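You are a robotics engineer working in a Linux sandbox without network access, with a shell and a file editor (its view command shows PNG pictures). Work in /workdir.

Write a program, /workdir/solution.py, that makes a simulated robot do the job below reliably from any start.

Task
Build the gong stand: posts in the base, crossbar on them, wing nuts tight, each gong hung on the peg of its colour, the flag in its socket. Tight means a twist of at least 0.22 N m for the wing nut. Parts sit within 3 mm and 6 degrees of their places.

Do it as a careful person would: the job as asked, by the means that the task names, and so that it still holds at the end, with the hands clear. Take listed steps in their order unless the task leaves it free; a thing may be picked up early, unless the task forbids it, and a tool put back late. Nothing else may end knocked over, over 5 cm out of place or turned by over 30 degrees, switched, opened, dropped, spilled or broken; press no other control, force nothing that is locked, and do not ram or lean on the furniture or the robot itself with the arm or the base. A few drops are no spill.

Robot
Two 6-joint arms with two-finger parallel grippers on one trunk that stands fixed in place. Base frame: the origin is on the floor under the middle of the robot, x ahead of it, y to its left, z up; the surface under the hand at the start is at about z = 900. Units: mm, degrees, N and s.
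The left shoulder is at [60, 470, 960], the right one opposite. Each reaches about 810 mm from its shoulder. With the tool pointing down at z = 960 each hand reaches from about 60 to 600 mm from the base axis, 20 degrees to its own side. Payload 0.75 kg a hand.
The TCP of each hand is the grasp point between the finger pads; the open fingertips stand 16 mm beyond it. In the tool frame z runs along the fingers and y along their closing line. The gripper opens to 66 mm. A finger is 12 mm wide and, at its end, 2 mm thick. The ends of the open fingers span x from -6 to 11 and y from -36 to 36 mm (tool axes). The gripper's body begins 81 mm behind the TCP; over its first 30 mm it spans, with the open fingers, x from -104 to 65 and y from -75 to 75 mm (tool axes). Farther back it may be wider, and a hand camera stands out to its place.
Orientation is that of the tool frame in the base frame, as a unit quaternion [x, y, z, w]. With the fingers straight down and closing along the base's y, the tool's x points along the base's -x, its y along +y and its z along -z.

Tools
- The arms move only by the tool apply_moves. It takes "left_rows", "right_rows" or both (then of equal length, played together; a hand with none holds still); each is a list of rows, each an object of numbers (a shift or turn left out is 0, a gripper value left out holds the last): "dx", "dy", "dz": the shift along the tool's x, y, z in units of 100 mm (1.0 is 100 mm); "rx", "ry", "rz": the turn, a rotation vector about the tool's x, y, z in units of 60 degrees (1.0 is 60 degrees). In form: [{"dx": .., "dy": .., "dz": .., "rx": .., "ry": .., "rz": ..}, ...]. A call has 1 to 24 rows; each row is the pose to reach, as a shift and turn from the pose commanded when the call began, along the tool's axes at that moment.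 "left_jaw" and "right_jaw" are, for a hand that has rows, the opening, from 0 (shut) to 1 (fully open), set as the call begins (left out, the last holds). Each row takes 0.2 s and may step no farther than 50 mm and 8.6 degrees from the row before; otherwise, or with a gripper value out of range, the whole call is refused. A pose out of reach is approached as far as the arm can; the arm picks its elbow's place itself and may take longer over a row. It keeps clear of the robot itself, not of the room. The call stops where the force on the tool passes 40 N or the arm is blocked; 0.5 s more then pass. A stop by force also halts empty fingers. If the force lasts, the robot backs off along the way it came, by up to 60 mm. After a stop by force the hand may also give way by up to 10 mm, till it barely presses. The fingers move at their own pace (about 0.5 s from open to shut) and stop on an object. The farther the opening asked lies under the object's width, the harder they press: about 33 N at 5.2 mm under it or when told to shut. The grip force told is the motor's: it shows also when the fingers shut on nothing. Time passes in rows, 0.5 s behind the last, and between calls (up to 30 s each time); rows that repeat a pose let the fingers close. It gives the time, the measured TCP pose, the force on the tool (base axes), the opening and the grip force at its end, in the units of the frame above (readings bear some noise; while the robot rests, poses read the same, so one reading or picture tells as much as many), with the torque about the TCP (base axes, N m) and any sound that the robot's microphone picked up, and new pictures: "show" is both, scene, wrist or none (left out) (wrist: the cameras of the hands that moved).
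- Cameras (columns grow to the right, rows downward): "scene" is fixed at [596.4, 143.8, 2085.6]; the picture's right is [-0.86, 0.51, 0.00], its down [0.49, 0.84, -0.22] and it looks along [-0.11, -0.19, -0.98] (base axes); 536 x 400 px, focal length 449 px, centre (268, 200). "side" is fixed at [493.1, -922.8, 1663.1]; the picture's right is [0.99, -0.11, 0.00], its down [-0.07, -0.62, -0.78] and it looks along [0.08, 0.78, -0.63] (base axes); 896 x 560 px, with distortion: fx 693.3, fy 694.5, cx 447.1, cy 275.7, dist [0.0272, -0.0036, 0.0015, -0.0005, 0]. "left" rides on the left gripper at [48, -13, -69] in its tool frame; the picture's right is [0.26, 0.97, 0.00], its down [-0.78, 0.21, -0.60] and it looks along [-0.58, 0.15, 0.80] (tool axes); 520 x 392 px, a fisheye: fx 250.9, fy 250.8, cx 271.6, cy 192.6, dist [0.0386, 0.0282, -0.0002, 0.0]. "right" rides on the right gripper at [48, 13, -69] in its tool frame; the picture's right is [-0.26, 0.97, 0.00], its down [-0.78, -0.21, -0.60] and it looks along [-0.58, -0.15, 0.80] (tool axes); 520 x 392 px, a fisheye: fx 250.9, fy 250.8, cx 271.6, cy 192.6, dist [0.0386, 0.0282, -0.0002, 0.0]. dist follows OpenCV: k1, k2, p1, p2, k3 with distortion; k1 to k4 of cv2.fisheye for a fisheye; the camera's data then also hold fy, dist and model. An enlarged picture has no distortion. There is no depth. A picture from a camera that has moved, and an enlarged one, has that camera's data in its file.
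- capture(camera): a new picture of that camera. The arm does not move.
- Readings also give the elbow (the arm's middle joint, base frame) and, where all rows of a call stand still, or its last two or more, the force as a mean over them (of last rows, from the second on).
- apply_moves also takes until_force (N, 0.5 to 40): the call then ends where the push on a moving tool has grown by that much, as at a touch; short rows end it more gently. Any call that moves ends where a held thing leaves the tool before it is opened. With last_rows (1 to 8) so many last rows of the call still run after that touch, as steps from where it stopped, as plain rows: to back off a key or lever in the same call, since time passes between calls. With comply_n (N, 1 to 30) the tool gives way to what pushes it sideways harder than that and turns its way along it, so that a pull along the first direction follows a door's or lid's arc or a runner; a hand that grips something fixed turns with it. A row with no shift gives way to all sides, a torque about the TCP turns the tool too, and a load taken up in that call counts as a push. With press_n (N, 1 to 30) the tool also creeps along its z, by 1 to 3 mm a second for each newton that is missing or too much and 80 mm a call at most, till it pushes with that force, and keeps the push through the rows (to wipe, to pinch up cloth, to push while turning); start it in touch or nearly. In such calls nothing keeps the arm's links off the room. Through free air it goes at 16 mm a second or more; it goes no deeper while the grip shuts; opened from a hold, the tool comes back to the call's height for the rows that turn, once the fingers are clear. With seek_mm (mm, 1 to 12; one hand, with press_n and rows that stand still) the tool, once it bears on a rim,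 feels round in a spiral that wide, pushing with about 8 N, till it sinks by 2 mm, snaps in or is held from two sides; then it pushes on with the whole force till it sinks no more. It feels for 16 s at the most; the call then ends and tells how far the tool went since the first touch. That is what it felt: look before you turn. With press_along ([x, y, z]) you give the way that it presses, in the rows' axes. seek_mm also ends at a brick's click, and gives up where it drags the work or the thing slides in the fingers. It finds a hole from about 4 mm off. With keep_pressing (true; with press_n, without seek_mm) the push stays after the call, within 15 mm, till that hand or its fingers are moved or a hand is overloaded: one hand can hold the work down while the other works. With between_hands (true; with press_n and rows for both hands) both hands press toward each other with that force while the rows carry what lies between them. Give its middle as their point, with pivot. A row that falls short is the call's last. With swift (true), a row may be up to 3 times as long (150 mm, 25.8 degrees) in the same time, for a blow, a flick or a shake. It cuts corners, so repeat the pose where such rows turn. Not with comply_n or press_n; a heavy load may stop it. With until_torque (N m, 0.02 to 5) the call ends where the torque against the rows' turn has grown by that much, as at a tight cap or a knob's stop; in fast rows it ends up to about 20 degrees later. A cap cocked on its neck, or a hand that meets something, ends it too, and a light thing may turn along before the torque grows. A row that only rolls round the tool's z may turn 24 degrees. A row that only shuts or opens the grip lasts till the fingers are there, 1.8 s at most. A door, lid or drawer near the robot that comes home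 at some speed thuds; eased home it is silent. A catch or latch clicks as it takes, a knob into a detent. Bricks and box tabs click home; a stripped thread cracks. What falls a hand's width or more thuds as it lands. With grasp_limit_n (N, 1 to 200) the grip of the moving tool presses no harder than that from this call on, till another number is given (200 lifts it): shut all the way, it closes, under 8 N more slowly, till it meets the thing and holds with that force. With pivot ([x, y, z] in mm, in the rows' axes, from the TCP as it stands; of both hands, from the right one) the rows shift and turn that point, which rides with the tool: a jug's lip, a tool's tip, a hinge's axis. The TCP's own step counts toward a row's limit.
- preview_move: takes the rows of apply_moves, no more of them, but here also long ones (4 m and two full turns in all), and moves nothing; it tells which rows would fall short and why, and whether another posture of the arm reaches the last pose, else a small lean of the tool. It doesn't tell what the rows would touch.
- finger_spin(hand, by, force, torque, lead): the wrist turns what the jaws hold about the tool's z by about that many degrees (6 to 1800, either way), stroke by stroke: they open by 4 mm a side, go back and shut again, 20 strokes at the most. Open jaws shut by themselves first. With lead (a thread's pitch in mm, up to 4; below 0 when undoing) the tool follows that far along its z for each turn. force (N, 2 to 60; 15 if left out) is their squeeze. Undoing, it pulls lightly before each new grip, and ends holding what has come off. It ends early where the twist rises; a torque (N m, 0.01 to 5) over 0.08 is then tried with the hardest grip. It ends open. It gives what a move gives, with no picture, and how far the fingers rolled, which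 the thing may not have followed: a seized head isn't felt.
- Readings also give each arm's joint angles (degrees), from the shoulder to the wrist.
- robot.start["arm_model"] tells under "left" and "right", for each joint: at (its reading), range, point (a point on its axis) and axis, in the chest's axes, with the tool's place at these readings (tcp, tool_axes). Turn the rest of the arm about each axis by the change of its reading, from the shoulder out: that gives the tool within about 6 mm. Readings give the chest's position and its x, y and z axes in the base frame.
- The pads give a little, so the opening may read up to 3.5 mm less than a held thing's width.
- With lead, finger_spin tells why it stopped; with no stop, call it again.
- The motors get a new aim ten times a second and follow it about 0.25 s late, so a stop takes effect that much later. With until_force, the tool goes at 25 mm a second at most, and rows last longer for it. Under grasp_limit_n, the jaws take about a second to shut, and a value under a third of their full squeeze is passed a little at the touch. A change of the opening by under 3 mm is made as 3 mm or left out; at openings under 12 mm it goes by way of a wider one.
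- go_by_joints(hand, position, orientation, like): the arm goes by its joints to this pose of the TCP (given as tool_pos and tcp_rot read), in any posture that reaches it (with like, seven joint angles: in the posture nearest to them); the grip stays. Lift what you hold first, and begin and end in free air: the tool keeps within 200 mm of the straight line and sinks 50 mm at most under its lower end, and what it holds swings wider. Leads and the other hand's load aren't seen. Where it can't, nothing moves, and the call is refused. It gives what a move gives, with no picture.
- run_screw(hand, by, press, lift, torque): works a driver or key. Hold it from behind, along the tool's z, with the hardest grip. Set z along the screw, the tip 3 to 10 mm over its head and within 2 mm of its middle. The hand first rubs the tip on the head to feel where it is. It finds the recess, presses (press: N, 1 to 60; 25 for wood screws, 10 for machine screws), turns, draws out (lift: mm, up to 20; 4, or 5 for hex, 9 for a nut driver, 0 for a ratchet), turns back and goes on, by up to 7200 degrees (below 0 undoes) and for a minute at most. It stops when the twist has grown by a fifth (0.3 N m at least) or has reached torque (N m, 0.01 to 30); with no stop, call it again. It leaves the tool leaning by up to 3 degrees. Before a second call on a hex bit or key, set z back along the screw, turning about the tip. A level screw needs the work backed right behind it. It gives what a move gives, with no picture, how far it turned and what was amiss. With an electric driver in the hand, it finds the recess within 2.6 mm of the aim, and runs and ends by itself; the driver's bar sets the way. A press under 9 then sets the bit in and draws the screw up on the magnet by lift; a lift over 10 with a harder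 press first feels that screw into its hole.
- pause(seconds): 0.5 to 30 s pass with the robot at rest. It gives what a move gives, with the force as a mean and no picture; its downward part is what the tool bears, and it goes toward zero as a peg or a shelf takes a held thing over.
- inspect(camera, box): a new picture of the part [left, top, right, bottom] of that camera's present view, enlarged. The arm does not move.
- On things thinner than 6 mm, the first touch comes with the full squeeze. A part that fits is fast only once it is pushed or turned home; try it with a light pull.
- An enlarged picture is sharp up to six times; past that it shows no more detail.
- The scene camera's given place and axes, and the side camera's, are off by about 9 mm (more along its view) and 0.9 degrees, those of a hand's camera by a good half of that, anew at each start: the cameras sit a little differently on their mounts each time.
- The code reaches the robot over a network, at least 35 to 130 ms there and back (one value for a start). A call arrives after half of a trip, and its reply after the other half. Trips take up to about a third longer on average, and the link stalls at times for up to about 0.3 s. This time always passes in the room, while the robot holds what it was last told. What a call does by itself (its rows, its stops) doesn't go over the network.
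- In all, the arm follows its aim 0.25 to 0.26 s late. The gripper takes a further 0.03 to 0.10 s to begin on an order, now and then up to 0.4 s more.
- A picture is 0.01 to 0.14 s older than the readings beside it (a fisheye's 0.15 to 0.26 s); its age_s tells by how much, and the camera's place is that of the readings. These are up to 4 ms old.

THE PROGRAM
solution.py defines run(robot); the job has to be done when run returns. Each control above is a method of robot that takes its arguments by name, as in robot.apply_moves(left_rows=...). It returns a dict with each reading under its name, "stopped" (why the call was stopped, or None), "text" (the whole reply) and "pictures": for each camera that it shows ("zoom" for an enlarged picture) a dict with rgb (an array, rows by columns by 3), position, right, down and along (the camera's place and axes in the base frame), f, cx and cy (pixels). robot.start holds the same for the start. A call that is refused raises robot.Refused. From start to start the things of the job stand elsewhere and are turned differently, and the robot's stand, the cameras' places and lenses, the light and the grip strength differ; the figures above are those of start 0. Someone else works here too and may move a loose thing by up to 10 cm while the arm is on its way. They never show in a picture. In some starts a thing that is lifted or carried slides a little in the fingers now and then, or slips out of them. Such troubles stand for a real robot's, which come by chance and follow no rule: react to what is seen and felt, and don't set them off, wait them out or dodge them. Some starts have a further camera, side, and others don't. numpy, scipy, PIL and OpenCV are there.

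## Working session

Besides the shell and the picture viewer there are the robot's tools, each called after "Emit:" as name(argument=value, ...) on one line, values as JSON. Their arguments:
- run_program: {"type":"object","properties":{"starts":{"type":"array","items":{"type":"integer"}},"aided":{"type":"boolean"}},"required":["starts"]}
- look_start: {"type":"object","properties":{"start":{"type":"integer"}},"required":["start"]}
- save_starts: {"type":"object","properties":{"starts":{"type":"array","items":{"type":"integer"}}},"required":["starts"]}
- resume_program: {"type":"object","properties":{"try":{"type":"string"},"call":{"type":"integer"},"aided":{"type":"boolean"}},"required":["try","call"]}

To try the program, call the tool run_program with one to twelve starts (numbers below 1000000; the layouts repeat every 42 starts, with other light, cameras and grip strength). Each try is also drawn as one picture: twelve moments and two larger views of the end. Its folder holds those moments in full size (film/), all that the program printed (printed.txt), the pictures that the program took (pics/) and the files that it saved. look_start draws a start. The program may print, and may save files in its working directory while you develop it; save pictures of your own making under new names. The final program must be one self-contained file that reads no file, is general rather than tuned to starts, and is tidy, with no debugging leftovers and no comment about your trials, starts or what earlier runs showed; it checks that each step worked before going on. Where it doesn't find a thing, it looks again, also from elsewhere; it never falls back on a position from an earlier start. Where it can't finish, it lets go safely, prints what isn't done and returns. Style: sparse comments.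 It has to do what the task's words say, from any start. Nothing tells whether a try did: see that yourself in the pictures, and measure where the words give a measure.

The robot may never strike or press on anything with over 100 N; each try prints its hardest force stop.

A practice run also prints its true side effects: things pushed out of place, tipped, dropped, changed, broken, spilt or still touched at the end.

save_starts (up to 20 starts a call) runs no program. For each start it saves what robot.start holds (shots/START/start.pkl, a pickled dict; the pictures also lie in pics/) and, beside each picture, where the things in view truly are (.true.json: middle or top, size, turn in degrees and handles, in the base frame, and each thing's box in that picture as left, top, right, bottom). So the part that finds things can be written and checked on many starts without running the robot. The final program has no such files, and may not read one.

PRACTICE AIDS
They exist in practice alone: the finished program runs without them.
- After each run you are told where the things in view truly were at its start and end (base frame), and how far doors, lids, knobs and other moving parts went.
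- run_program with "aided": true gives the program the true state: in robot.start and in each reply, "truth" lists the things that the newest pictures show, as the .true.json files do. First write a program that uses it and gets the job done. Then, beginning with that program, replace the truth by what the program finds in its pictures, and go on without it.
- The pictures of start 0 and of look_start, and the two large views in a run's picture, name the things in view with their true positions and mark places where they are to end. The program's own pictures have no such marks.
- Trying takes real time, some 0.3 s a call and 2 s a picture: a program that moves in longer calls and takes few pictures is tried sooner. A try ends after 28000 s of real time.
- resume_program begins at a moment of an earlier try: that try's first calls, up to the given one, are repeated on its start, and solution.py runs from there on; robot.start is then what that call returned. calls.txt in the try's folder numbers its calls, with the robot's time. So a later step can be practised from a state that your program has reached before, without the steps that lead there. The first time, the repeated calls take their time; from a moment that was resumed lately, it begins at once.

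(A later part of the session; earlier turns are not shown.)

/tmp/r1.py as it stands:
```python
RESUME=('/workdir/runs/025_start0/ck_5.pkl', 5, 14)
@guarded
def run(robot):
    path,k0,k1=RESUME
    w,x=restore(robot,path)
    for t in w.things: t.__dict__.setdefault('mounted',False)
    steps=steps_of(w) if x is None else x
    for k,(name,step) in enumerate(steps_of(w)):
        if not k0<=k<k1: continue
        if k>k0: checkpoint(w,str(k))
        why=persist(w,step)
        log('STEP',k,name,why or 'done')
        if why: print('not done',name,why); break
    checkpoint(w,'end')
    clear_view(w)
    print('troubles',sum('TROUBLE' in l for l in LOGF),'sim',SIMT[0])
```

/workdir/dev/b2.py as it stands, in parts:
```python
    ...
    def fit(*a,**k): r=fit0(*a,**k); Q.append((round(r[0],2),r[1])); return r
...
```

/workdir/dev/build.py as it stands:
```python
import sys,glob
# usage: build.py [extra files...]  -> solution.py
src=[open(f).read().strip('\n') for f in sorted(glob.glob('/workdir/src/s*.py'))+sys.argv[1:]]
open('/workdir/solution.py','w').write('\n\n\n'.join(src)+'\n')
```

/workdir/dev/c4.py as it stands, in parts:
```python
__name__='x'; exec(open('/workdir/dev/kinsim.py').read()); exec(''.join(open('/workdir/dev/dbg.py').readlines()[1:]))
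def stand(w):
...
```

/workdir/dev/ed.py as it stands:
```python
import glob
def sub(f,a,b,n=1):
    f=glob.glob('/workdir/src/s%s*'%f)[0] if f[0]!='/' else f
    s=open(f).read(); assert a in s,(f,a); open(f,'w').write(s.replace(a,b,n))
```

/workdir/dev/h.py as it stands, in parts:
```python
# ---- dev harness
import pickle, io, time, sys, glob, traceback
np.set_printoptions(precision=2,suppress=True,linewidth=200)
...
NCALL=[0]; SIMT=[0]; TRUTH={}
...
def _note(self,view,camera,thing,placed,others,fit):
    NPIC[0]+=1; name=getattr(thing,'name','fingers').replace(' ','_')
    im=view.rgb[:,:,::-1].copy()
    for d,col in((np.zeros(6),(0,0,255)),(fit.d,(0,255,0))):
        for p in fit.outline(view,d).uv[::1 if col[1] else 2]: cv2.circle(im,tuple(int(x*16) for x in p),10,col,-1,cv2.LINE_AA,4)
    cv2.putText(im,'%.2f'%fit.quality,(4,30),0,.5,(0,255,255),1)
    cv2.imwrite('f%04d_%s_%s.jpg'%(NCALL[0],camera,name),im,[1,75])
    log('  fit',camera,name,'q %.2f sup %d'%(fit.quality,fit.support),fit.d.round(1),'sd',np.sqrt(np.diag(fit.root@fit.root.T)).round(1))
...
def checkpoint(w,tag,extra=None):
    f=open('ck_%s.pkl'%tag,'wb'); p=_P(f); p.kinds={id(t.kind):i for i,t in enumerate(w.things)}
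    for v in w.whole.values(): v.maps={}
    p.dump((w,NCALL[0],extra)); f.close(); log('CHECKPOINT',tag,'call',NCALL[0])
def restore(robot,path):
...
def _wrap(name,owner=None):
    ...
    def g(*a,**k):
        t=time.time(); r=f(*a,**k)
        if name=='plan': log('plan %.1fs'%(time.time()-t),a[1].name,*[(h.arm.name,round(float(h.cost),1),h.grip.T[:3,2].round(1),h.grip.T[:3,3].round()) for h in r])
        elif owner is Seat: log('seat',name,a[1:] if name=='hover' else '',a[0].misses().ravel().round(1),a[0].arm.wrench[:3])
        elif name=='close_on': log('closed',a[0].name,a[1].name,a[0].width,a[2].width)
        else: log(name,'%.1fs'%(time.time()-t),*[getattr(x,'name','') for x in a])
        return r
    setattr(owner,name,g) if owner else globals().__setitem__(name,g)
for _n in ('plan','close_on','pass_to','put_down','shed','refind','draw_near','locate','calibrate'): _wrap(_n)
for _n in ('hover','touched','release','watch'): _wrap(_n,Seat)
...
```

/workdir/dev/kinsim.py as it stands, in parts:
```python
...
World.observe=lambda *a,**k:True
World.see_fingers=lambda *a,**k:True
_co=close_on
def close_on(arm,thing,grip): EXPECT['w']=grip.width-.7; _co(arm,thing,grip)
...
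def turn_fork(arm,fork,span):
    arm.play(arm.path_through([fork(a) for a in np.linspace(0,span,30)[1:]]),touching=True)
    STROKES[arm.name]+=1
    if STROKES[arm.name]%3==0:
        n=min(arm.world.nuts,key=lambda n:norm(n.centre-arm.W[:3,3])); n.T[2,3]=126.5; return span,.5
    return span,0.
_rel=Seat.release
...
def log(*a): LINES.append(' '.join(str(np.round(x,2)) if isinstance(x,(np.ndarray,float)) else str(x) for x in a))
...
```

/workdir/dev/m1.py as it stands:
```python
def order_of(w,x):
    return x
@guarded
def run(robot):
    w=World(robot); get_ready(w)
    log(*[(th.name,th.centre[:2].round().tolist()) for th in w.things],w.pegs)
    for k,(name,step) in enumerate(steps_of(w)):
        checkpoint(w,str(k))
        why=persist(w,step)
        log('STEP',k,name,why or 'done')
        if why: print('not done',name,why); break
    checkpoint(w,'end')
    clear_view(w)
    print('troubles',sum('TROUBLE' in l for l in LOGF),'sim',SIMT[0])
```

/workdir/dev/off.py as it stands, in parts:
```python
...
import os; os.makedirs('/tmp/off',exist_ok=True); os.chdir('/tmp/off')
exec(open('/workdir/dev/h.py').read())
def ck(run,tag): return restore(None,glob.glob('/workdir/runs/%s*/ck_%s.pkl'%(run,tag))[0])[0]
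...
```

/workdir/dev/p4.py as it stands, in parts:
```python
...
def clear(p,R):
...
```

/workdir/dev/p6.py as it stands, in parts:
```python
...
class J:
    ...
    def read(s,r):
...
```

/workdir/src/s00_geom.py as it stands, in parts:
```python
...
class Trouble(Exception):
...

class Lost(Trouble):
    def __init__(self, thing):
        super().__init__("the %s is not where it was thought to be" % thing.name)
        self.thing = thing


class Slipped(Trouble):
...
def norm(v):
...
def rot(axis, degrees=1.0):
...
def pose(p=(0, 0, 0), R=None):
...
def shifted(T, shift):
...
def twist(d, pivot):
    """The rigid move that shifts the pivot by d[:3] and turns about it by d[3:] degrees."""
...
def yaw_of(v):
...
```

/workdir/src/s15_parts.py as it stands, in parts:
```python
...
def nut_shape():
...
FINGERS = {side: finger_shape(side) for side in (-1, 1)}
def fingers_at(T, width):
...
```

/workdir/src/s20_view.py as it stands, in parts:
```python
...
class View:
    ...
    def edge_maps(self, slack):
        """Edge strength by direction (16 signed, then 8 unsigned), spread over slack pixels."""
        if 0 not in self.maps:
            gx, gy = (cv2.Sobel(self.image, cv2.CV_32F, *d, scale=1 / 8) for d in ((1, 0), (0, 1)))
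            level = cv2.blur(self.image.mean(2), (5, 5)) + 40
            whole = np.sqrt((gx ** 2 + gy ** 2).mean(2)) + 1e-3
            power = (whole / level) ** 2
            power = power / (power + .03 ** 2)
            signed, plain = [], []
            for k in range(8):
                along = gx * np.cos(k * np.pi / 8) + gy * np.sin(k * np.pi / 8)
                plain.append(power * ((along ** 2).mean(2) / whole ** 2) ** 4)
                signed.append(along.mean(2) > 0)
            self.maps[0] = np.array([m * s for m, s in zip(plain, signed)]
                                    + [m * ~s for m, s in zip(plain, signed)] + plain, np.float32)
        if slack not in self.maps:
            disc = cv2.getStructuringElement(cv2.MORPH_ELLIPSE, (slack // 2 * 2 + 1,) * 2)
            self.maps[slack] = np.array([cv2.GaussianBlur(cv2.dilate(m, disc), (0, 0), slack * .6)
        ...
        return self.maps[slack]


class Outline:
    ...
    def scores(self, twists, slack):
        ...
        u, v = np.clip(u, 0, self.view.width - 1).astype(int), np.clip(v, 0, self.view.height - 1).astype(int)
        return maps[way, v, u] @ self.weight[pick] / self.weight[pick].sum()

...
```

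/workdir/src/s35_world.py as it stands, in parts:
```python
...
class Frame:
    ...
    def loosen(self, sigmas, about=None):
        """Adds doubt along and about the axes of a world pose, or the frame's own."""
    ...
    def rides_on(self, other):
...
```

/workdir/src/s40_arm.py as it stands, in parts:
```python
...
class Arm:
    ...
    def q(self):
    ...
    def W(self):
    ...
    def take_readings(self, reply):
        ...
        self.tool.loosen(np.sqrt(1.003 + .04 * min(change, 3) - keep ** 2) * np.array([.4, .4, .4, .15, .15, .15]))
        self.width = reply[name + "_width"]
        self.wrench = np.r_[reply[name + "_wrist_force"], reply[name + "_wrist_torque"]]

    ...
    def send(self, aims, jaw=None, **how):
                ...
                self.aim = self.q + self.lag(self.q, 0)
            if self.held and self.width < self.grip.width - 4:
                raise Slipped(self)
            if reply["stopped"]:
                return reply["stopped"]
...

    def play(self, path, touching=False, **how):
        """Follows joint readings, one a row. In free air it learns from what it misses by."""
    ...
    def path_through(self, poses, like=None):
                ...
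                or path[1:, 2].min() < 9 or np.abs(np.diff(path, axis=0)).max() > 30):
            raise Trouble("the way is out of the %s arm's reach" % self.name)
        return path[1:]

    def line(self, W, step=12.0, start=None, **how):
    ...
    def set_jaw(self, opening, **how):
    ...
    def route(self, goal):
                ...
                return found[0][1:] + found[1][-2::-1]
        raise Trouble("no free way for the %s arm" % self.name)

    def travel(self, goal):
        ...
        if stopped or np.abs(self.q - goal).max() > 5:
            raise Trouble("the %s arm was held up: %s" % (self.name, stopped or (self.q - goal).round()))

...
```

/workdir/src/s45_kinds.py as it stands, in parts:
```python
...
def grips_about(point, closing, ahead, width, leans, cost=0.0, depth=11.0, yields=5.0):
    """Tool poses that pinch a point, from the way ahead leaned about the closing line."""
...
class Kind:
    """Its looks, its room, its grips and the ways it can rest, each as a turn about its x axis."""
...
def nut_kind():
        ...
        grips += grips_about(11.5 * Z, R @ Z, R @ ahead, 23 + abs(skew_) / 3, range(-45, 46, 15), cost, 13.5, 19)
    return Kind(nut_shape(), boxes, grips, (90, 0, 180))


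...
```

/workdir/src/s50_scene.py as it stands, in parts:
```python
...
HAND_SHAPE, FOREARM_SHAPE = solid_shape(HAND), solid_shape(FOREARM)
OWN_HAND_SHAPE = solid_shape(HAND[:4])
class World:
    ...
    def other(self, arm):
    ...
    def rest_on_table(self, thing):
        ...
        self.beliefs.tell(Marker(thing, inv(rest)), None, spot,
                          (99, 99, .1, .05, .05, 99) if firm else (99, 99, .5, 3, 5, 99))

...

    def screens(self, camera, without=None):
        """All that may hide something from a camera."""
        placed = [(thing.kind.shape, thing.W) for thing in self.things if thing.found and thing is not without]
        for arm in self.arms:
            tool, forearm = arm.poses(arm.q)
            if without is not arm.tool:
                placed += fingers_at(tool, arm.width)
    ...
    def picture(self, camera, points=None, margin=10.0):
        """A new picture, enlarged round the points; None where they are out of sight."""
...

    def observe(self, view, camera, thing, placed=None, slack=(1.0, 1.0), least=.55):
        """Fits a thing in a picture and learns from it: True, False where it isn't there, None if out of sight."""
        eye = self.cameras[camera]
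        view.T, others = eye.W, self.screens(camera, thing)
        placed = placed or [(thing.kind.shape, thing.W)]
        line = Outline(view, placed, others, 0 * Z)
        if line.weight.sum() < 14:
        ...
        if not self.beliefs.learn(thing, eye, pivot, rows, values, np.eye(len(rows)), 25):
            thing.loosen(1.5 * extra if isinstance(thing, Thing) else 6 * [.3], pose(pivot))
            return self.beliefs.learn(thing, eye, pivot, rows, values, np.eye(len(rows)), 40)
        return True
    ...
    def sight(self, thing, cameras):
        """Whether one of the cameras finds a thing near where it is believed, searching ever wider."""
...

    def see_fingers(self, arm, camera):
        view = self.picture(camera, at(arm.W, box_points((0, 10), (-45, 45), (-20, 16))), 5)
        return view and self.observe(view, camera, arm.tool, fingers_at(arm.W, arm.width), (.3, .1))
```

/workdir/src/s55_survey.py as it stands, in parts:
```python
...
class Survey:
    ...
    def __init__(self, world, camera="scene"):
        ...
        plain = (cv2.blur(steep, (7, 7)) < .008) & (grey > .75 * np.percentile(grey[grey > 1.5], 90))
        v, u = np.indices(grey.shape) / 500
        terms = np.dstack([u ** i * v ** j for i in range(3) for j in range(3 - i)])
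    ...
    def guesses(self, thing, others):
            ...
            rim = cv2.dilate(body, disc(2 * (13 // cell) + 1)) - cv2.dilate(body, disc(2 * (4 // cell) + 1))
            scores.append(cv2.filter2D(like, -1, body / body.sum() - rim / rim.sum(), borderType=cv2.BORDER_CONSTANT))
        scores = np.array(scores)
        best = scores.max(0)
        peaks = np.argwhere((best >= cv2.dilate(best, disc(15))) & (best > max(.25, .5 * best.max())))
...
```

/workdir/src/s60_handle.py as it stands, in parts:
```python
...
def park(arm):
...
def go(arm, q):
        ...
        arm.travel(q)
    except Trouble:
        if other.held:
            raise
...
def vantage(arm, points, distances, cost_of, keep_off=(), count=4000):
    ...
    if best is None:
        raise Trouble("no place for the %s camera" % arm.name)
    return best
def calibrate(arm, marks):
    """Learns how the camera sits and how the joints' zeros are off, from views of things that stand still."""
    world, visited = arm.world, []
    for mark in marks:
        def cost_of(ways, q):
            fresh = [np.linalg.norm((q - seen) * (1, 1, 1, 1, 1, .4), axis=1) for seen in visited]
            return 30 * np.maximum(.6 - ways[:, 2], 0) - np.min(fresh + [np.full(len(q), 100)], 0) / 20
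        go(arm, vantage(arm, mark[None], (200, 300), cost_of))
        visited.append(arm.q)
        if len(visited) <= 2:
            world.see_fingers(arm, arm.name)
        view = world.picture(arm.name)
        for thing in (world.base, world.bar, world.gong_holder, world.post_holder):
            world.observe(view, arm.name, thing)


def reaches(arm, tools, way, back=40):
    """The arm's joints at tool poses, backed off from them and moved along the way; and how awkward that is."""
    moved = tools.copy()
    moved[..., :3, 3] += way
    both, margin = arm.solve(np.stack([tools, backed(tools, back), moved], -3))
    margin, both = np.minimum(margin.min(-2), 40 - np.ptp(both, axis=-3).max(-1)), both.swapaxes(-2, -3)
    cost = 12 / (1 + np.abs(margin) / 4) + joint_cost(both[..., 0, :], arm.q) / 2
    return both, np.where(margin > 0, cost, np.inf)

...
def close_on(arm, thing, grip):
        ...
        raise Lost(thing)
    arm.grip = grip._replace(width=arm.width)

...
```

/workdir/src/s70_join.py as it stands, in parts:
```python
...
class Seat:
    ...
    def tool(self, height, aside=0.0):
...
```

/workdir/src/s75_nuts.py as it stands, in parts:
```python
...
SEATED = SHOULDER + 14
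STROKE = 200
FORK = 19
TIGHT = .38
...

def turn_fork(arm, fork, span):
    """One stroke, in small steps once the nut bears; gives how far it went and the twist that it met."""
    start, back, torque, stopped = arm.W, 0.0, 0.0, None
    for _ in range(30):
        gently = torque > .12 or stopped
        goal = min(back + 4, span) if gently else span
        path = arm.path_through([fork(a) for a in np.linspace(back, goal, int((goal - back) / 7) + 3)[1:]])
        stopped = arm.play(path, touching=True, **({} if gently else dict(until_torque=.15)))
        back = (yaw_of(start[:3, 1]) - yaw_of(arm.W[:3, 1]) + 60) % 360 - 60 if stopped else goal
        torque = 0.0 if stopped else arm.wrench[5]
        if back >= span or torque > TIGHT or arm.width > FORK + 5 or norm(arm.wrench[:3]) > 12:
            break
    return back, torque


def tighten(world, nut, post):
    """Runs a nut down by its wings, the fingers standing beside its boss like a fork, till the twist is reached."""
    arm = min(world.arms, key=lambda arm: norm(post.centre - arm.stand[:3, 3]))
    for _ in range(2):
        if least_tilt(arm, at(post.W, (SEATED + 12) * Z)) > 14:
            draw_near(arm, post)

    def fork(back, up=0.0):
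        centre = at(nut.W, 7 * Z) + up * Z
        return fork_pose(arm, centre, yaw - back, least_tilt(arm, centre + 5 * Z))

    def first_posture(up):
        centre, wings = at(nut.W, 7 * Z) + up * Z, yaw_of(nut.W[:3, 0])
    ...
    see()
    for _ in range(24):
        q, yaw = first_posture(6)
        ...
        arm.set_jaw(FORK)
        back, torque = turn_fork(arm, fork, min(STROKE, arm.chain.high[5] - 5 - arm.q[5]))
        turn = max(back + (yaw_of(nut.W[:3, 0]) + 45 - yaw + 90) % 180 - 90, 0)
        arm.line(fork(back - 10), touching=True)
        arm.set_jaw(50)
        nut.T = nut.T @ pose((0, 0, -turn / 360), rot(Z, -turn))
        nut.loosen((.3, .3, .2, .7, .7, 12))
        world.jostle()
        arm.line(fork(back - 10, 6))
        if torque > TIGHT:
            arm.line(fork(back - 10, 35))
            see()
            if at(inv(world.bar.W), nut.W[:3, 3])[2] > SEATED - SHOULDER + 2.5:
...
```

View /workdir/pics/m.png

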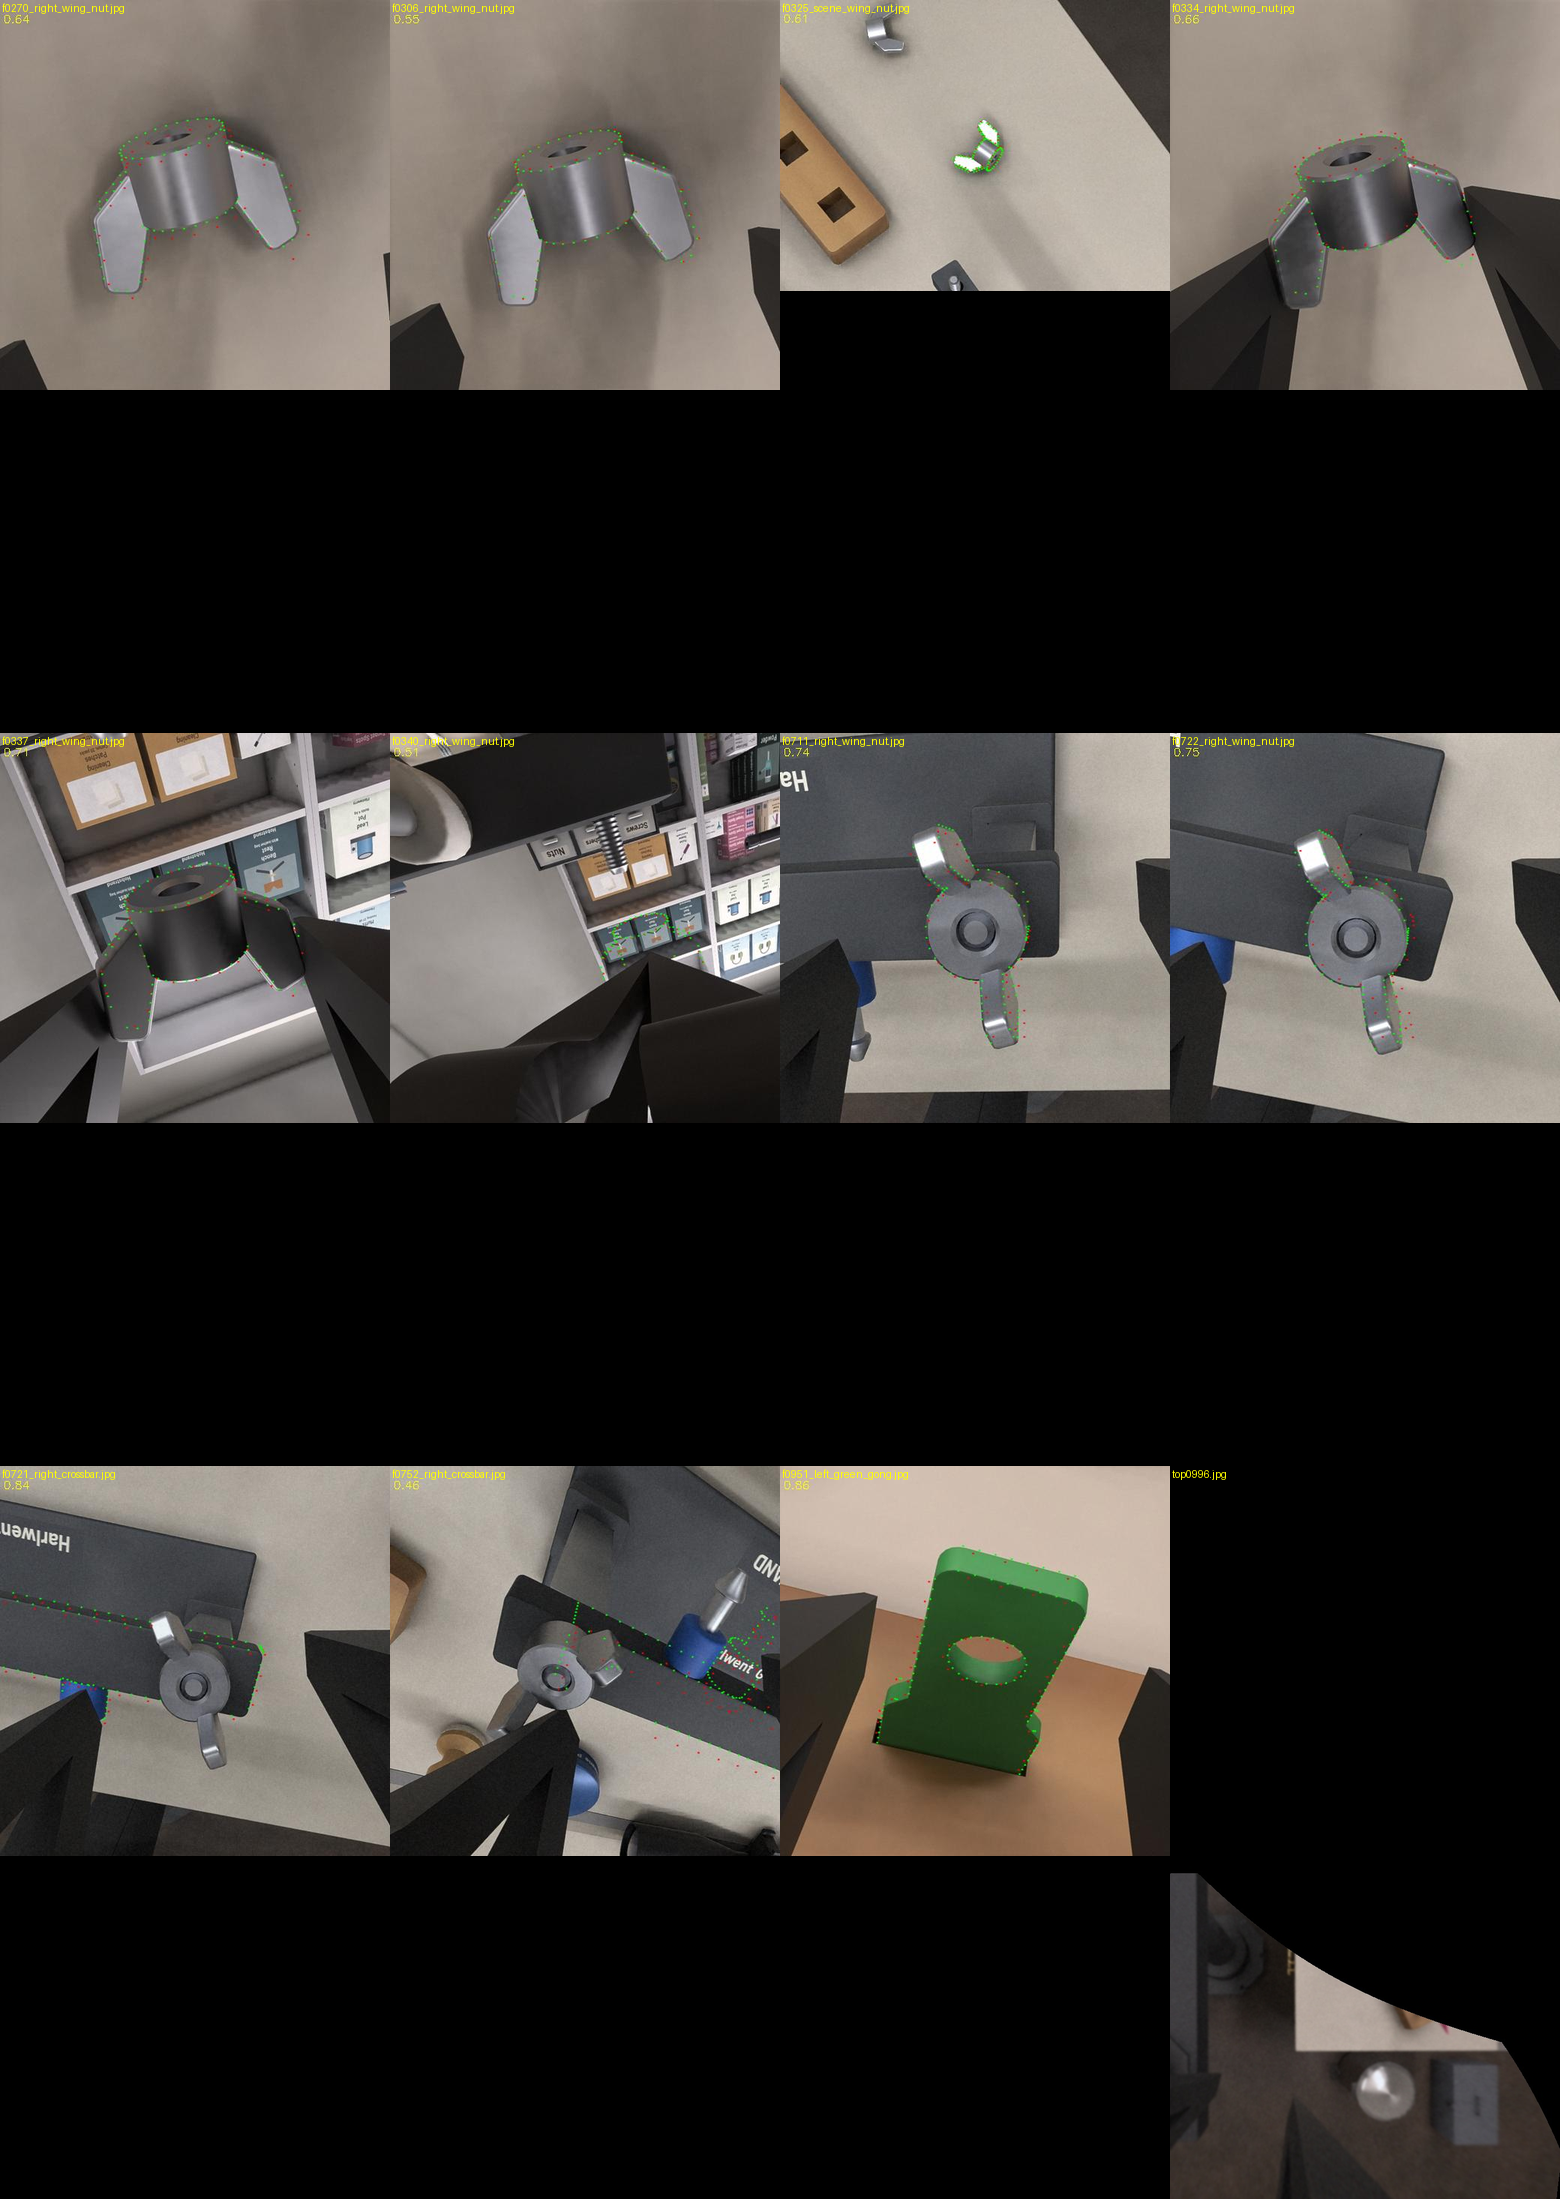

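```bash
cd /workdir/dev
cat > /tmp/e.py <<'E'
from ed import sub
sub('00','''class Lost(Trouble):''','''class NoWay(Trouble):
    pass


class Lost(Trouble):''')
# lean edge maps
sub('20','''            signed, plain = [], []
            for k in range(8):
                along = gx * np.cos(k * np.pi / 8) + gy * np.sin(k * np.pi / 8)
                plain.append(power * ((along ** 2).mean(2) / whole ** 2) ** 4)
                signed.append(along.mean(2) > 0)
            self.maps[0] = np.array([m * s for m, s in zip(plain, signed)]
                                    + [m * ~s for m, s in zip(plain, signed)] + plain, np.float32)
''','''            maps = self.maps[0] = np.zeros((24, self.height, self.width), np.uint8)
            for k in range(8):
                along = cv2.addWeighted(gx, np.cos(k * np.pi / 8), gy, np.sin(k * np.pi / 8), 0)
                maps[16 + k] = 255 * power * ((along ** 2).mean(2) / whole ** 2) ** 4
                maps[k] = maps[16 + k] * (along.mean(2) > 0)
                maps[8 + k] = maps[16 + k] - maps[k]
''')
sub('20','''return maps[way, v, u] @ self.weight[pick] / self.weight[pick].sum()''','''return maps[way, v, u] @ self.weight[pick] / self.weight[pick].sum() / 255''')
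sub('40','raise Trouble("the way is out','raise NoWay("the way is out')
sub('40','raise Trouble("no free way','raise NoWay("no free way')
sub('40','raise Trouble("the %s arm was held','raise NoWay("the %s arm was held')
sub('40','''            if self.held and self.width < self.grip.width - 4:
                raise Slipped(self)
''','''            for arm in self.world.arms:
                if arm.held and arm.width < arm.grip.width - arm.grip.yields:
                    raise Slipped(arm)
''')
sub('40','''        self.width = reply[name + "_width"]
''','''        self.reply, self.width = reply, reply[name + "_width"]
''')
sub('60','''    except Trouble:
        if other.held:''','''    except NoWay:
        if other.held:''')
sub('60','raise Trouble("no place for','raise NoWay("no place for')
sub('70','''        except Trouble:
            park(helper)''','''        except NoWay:
            park(helper)''')
sub('80','''        except Trouble:
            continue''','''        except NoWay:
            continue''')
sub('60','''    arm.grip = grip._replace(width=arm.width)''','''    arm.grip = grip._replace(width=arm.width, yields=4.0)''')
sub('50','''    def screens(self, camera, without=None):''','''    def screens(self, camera, without=()):''')
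sub('50','''if thing.found and thing is not without]''','''if thing.found and thing not in without]''')
sub('50','''            if without is not arm.tool:''','''            if arm.tool not in without:''')
sub('50','''    def observe(self, view, camera, thing, placed=None, slack=(1.0, 1.0), least=.55):
        """Fits a thing in a picture and learns from it: True, False where it isn't there, None if out of sight."""
        eye = self.cameras[camera]
        view.T, others = eye.W, self.screens(camera, thing)
        placed = placed or [(thing.kind.shape, thing.W)]
''','''    def observe(self, view, camera, thing, *fellows, slack=(1.0, 1.0), least=.55):
        """Fits a thing in a picture and learns from it: True, False where it isn't there, None if out of sight."""
        eye, hand = self.cameras[camera], next((arm for arm in self.arms if arm.tool is thing), None)
        view.T, others = eye.W, self.screens(camera, (thing, *fellows))
        placed = fingers_at(hand.W, hand.width) if hand else [(t.kind.shape, t.W) for t in (thing, *fellows)]
''')
sub('50','''            thing.loosen(1.5 * extra if isinstance(thing, Thing) else 6 * [.3], pose(pivot))
''','''            thing.loosen(6 * [.3] if hand else 1.5 * extra, pose(pivot))
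            for arm in self.arms:
                if eye.rides_on(arm.tool) != thing.rides_on(arm.tool):
                    arm.tool.loosen(extra * np.repeat((1.5, .4), 3))
''')
s=open('/workdir/src/s50_scene.py').read(); i=s.index('\n    def see_fingers'); open('/workdir/src/s50_scene.py','w').write(s[:i])
sub('50','''(99, 99, .5, 3, 5, 99))''','''(99, 99, .5, 3, 14, 99))''')
sub('60','''    world, visited = arm.world, []
''','''    world, shots, doubt = arm.world, [], arm.world.beliefs.cov.copy()
    still = world.base, world.bar, world.gong_holder, world.post_holder
''')
sub('60','''for seen in visited]''','''for seen, _, _ in shots]''')
sub('60','''        visited.append(arm.q)
        if len(visited) <= 2:
            world.see_fingers(arm, arm.name)
        view = world.picture(arm.name)
        for thing in (world.base, world.bar, world.gong_holder, world.post_holder):
            world.observe(view, arm.name, thing)
''','''        view = world.picture(arm.name)
        shots.append((arm.q, arm.reply, view))
        world.observe(view, arm.name, arm.tool, slack=(.3, .1))
        world.observe(view, arm.name, *still, slack=(3, 1), least=.45)
    # The first round only finds the way; the second starts from its result with all doubt restored.
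    world.beliefs.cov = doubt
    for _, reply, view in shots:
        arm.take_readings(reply)
        world.observe(view, arm.name, arm.tool, slack=(.3, .1), least=.6)
        for thing in still:
            world.observe(view, arm.name, thing, least=.6)
        view.maps.clear()
''')
sub('55','''        scores = np.array(scores)
''','''        scores = np.array(scores)
''')
sub('55','''            scores.append(cv2.filter2D(like, -1, body / body.sum() - rim / rim.sum(), borderType=cv2.BORDER_CONSTANT))''','''            score = cv2.filter2D(like, -1, body / body.sum() - rim / rim.sum(), borderType=cv2.BORDER_CONSTANT)
            scores.append(score.astype(np.float16))''')
sub('55','''        best = scores.max(0)''','''        best = scores.max(0).astype(np.float32)''')
sub('55','''        v, u = np.indices(grey.shape) / 500''','''        v, u = np.indices(grey.shape, np.float32) / 500''')
# tightening
s=open('/workdir/src/s75_nuts.py').read(); i=s.index('def turn_fork'); j=s.index('def tighten')
s=s[:i]+'''def turn_fork(arm, fork, span):
    """One stroke; gives how far it went, and whether it ended because the nut bears."""
    start, back = arm.W, 0.0
    for _ in range(8):
        path = arm.path_through([fork(a) for a in np.linspace(back, span, int((span - back) / 7) + 3)[1:]])
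        stopped = arm.play(path, touching=True, until_torque=.15)
        back = (yaw_of(start[:3, 1]) - yaw_of(arm.W[:3, 1]) + 5) % 360 - 5 if stopped else span
        if stopped:
            back += 4
            arm.line(fork(back), touching=True)
        if arm.wrench[5] > .14 or back > span - 5 or norm(arm.wrench[:3]) > 14:
            break
    return back, arm.wrench[5] > .14


def pull_tight(arm, centre):
    """Pinches the boss as well and turns on about the stud in small steps; gives the turn and the twist that it met."""
    start, turn = shifted(arm.W, -2 * Z), 0
    arm.line(start, touching=True)
    arm.set_jaw(0)
    while arm.wrench[5] < TIGHT and turn < 48 and arm.q[5] < arm.chain.high[5] - 7 and arm.width < FORK + 3:
        turn += 3
        arm.line(twist(np.r_[0, 0, 0, 0, 0, -turn], centre) @ start, touching=True)
    return turn, arm.wrench[5]


'''+s[j:]
open('/workdir/src/s75_nuts.py','w').write(s)
sub('75','''        back, torque = turn_fork(arm, fork, min(STROKE, arm.chain.high[5] - 5 - arm.q[5]))
        turn = max(back + (yaw_of(nut.W[:3, 0]) + 45 - yaw + 90) % 180 - 90, 0)
        arm.line(fork(back - 10), touching=True)
        arm.set_jaw(50)
''','''        back, bears = turn_fork(arm, fork, arm.chain.high[5] - 12 - arm.q[5])
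        more, torque = pull_tight(arm, nut.W[:3, 3]) if bears else (0, 0)
        turn = max(back + more + (yaw_of(nut.W[:3, 0]) + 45 - yaw + 90) % 180 - 90, 0)
        arm.line(shifted(arm.W, 2 * Z), touching=True, jaw=42)
''')
sub('75','''        arm.line(fork(back - 10, 6))
        if torque > TIGHT:
            arm.line(fork(back - 10, 35))
''','''        arm.line(fork(back + more - 10, 35 if torque > TIGHT else 6), jaw=50)
        if torque > TIGHT:
''')
sub('75','STROKE = 200\n','')
sub('75','''    for _ in range(24):''','''    for _ in range(20):''')
sub('45','''    return Kind(nut_shape(), boxes, grips, (90, 0, 180))''','''    for roll in (0, -20, 20):
        grips += grips_about(7 * Z, rot(Z, roll) @ Y, -Z, 17, range(-135, 136, 15), 12 + abs(roll), 12)
    return Kind(nut_shape(), boxes, grips, (90, 0, 180))''')
sub('/workdir/dev/h.py','''    cv2.putText(im,''','''    ids={id(t.kind.shape):i for i,t in enumerate(self.things)}; ids.update({id(FINGERS[1]):'f1',id(FINGERS[-1]):'f-1',id(HAND_SHAPE):'h',id(FOREARM_SHAPE):'a',id(OWN_HAND_SHAPE):'o'})
    pickle.dump(dict(call=NCALL[0],camera=camera,name=name,T=view.T,focal=view.focal,centre=view.centre,dist=view.dist,placed=[(ids[id(a)],b) for a,b in placed],others=[(ids[id(a)],b) for a,b in others],cov=fit.root@fit.root.T,pivot=fit.pivot,d=fit.d,q=fit.quality,sup=fit.support,sum=int(view.rgb.sum())),open('fits.pkl','ab'))
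    cv2.putText(im,''')
sub('/workdir/dev/h.py','''log('CHECKPOINT',tag,'call',NCALL[0])''','''log('CHECKPOINT',tag,'call',NCALL[0],'rss',resource.getrusage(0).ru_maxrss//1000)''')
sub('/workdir/dev/h.py','import pickle,','import resource, pickle,')
sub('/workdir/dev/h.py',"'shed','refind'","'shed','pull_tight','refind'")
sub('/workdir/dev/h.py',"""        elif name=='close_on':""","""        elif name=='pull_tight': log(name,*r,a[0].width,a[0].wrench)
        elif name=='close_on':""")
sub('/workdir/dev/kinsim.py','''return span,.5
    return span,0.''','''return span-40,True
    return span,False
pull_tight=lambda arm,c:(10,.5)''')
sub('/workdir/dev/kinsim.py',"World.see_fingers=lambda *a,**k:True\n","")
E
PYTHONPATH=. python3 /tmp/e.py && python3 build.py h.py m1.py; cat lib.py b2.py r1.py
```

```text
import glob as _g, os as _os
for _f in sorted(_g.glob('/workdir/src/s*.py')):
    exec(compile(open(_f).read(),_f,'exec'))
from u import start, truth, loadpic, show, grid, pickle, json, glob
def draw(view,placed,others=(),k=2,col=(0,255,0),im=None,crop=None):
    im=cv2.resize(view.rgb,None,fx=k,fy=k,interpolation=cv2.INTER_CUBIC) if im is None else im
    o=Outline(view,placed,others,np.zeros(3))
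    for p,n,s in zip(o.uv,o.normal,o.sign):
        c=(p+.5)*k-.5; t=n[::-1]*(1,-1)*1.5
        cv2.line(im,tuple(int(x*16) for x in c-t),tuple(int(x*16) for x in c+t),col,1,cv2.LINE_AA,4)
        if s and crop=='sign': cv2.line(im,tuple(int(x*16) for x in c),tuple(int(x*16) for x in c+n*s*4),(255,0,0),1,cv2.LINE_AA,4)
    return im
def rays(v,uv):
    d=(np.asarray(uv,float)-v.centre)/v.focal
    if v.dist is None: p=np.concatenate([d,np.ones_like(d[...,:1])],-1)
    else:
        b=np.linalg.norm(d,axis=-1,keepdims=True); t=b.copy()
        for _ in range(12): t=b/(1+sum(k*t**(2*i+2) for i,k in enumerate(v.dist)))
        p=np.concatenate([d/b*np.sin(t),np.cos(t)],-1)
    return unit(p)@v.T[:3,:3].T
def tool_of(d,h): return pose(d[h+'_tool_pos'],Rotation.from_quat(d[h+'_tcp_rot']).as_matrix())
from lib import *
import time,sys
def fake(s,f):
    global top_view
    class Rb: start=pickle.load(open(f'/workdir/shots/{s}/start.pkl','rb'))
    w=World(Rb); v=View(pickle.load(open(f,'rb')))
    import lib; lib.top_view=lambda *a: v
    for a in w.arms: a.joints.read=np.array([25.0*a.side,-14,96,0,95,0]); a.joints.nudge(0)
    w.look=lambda *a,**k:[True]
    w.rest_on_table=lambda t:None
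    return w,v
if __name__=='__main__':
  ims=[]
  for f in sorted(glob.glob(sys.argv[1])):
    s=int(f.split('start')[1].split('/')[0]); w,v=fake(s,f); S=Survey(w); T=truth(s); out=[]
    fit0=S.fit; Q=[]
    def fit(*a,**k): r=fit0(*a,**k); Q.append((round(r[0],2),r[1])); return r
    S.fit=fit
    for th in (w.base,w.bar,w.gong_holder,w.post_holder,*w.nuts):
        t=time.time(); Q.clear(); ok=S.find(th)
        same=[q for q,W in Q if norm(W[:3,3]-th.W[:3,3])<4 and norm(rotvec(W[:3,:3].T@th.W[:3,:3]))<12]
        oth=[q for q,W in Q if not(norm(W[:3,3]-th.W[:3,3])<4 and norm(rotvec(W[:3,:3].T@th.W[:3,:3]))<12)]
        out.append('%s %.2f/%.2f %.0fs'%('ok' if ok else 'NO',max(same+[0]),max(oth+[0]),time.time()-t))
    print(s,' | '.join(out))
    print('  ',S.match_colours([at(w.bar.W,box_points((x-4,x+4),(-18,-11),(10,13))) for x in PEGS]), S.match_colours([at(w.gong_holder.W@G,box_points((-9,9),(-2,2),(15,55))) for G in GONG_SLOTS]))
    im=draw(v,[(t.kind.shape,t.W) for t in w.things if t.found],k=1)
    bs=S.clutter()
    for B,h in bs:
        a,b=(v.pixels(np.r_[(B[:3,3]+k*h)[:2],900]).astype(int) for k in(-1,1)); cv2.rectangle(im,tuple(a),tuple(b),(255,0,0) if h[2]>50 else (0,0,255),1)
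    ims.append(im)
  show('m.png',cv2.resize(grid(ims,4),None,fx=.7,fy=.7,interpolation=cv2.INTER_AREA))
RESUME=%r
@guarded
def run(robot):
    path,k0,k1=RESUME
    w,x=restore(robot,path)
    for t in w.things: t.__dict__.setdefault('mounted',False)
    steps=steps_of(w) if x is None else x
    for k,(name,step) in enumerate(steps_of(w)):
        if not k0<=k<k1: continue
        if k>k0: checkpoint(w,str(k))
        why=persist(w,step)
        log('STEP',k,name,why or 'done')
        if why: print('not done',name,why); break
    checkpoint(w,'end')
    clear_view(w)
    print('troubles',sum('TROUBLE' in l for l in LOGF),'sim',SIMT[0])
```

```bash
cd /workdir/dev; cat > /tmp/e.py <<'E'
from ed import sub
sub('40','arm.width < arm.grip.width - arm.grip.yields','arm.width < max(arm.grip.width - 4, arm.grip.width / 3)')
sub('60','width=arm.width, yields=4.0','width=arm.width')
E
PYTHONPATH=. python3 /tmp/e.py && python3 build.py h.py m1.py; export OMP_NUM_THREADS=1 OPENBLAS_NUM_THREADS=1; timeout 300 python3 kinsim.py 20; /usr/bin/time -v python3 b2.py '/workdir/runs/027_start3/top00*.pkl' 2>&1 | grep -E "ok|Maxim|Error|line"
```

```text
20 2h | cpu 63 move 596 base 0 0
bash: line 172: /usr/bin/time: No such file or directory
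```

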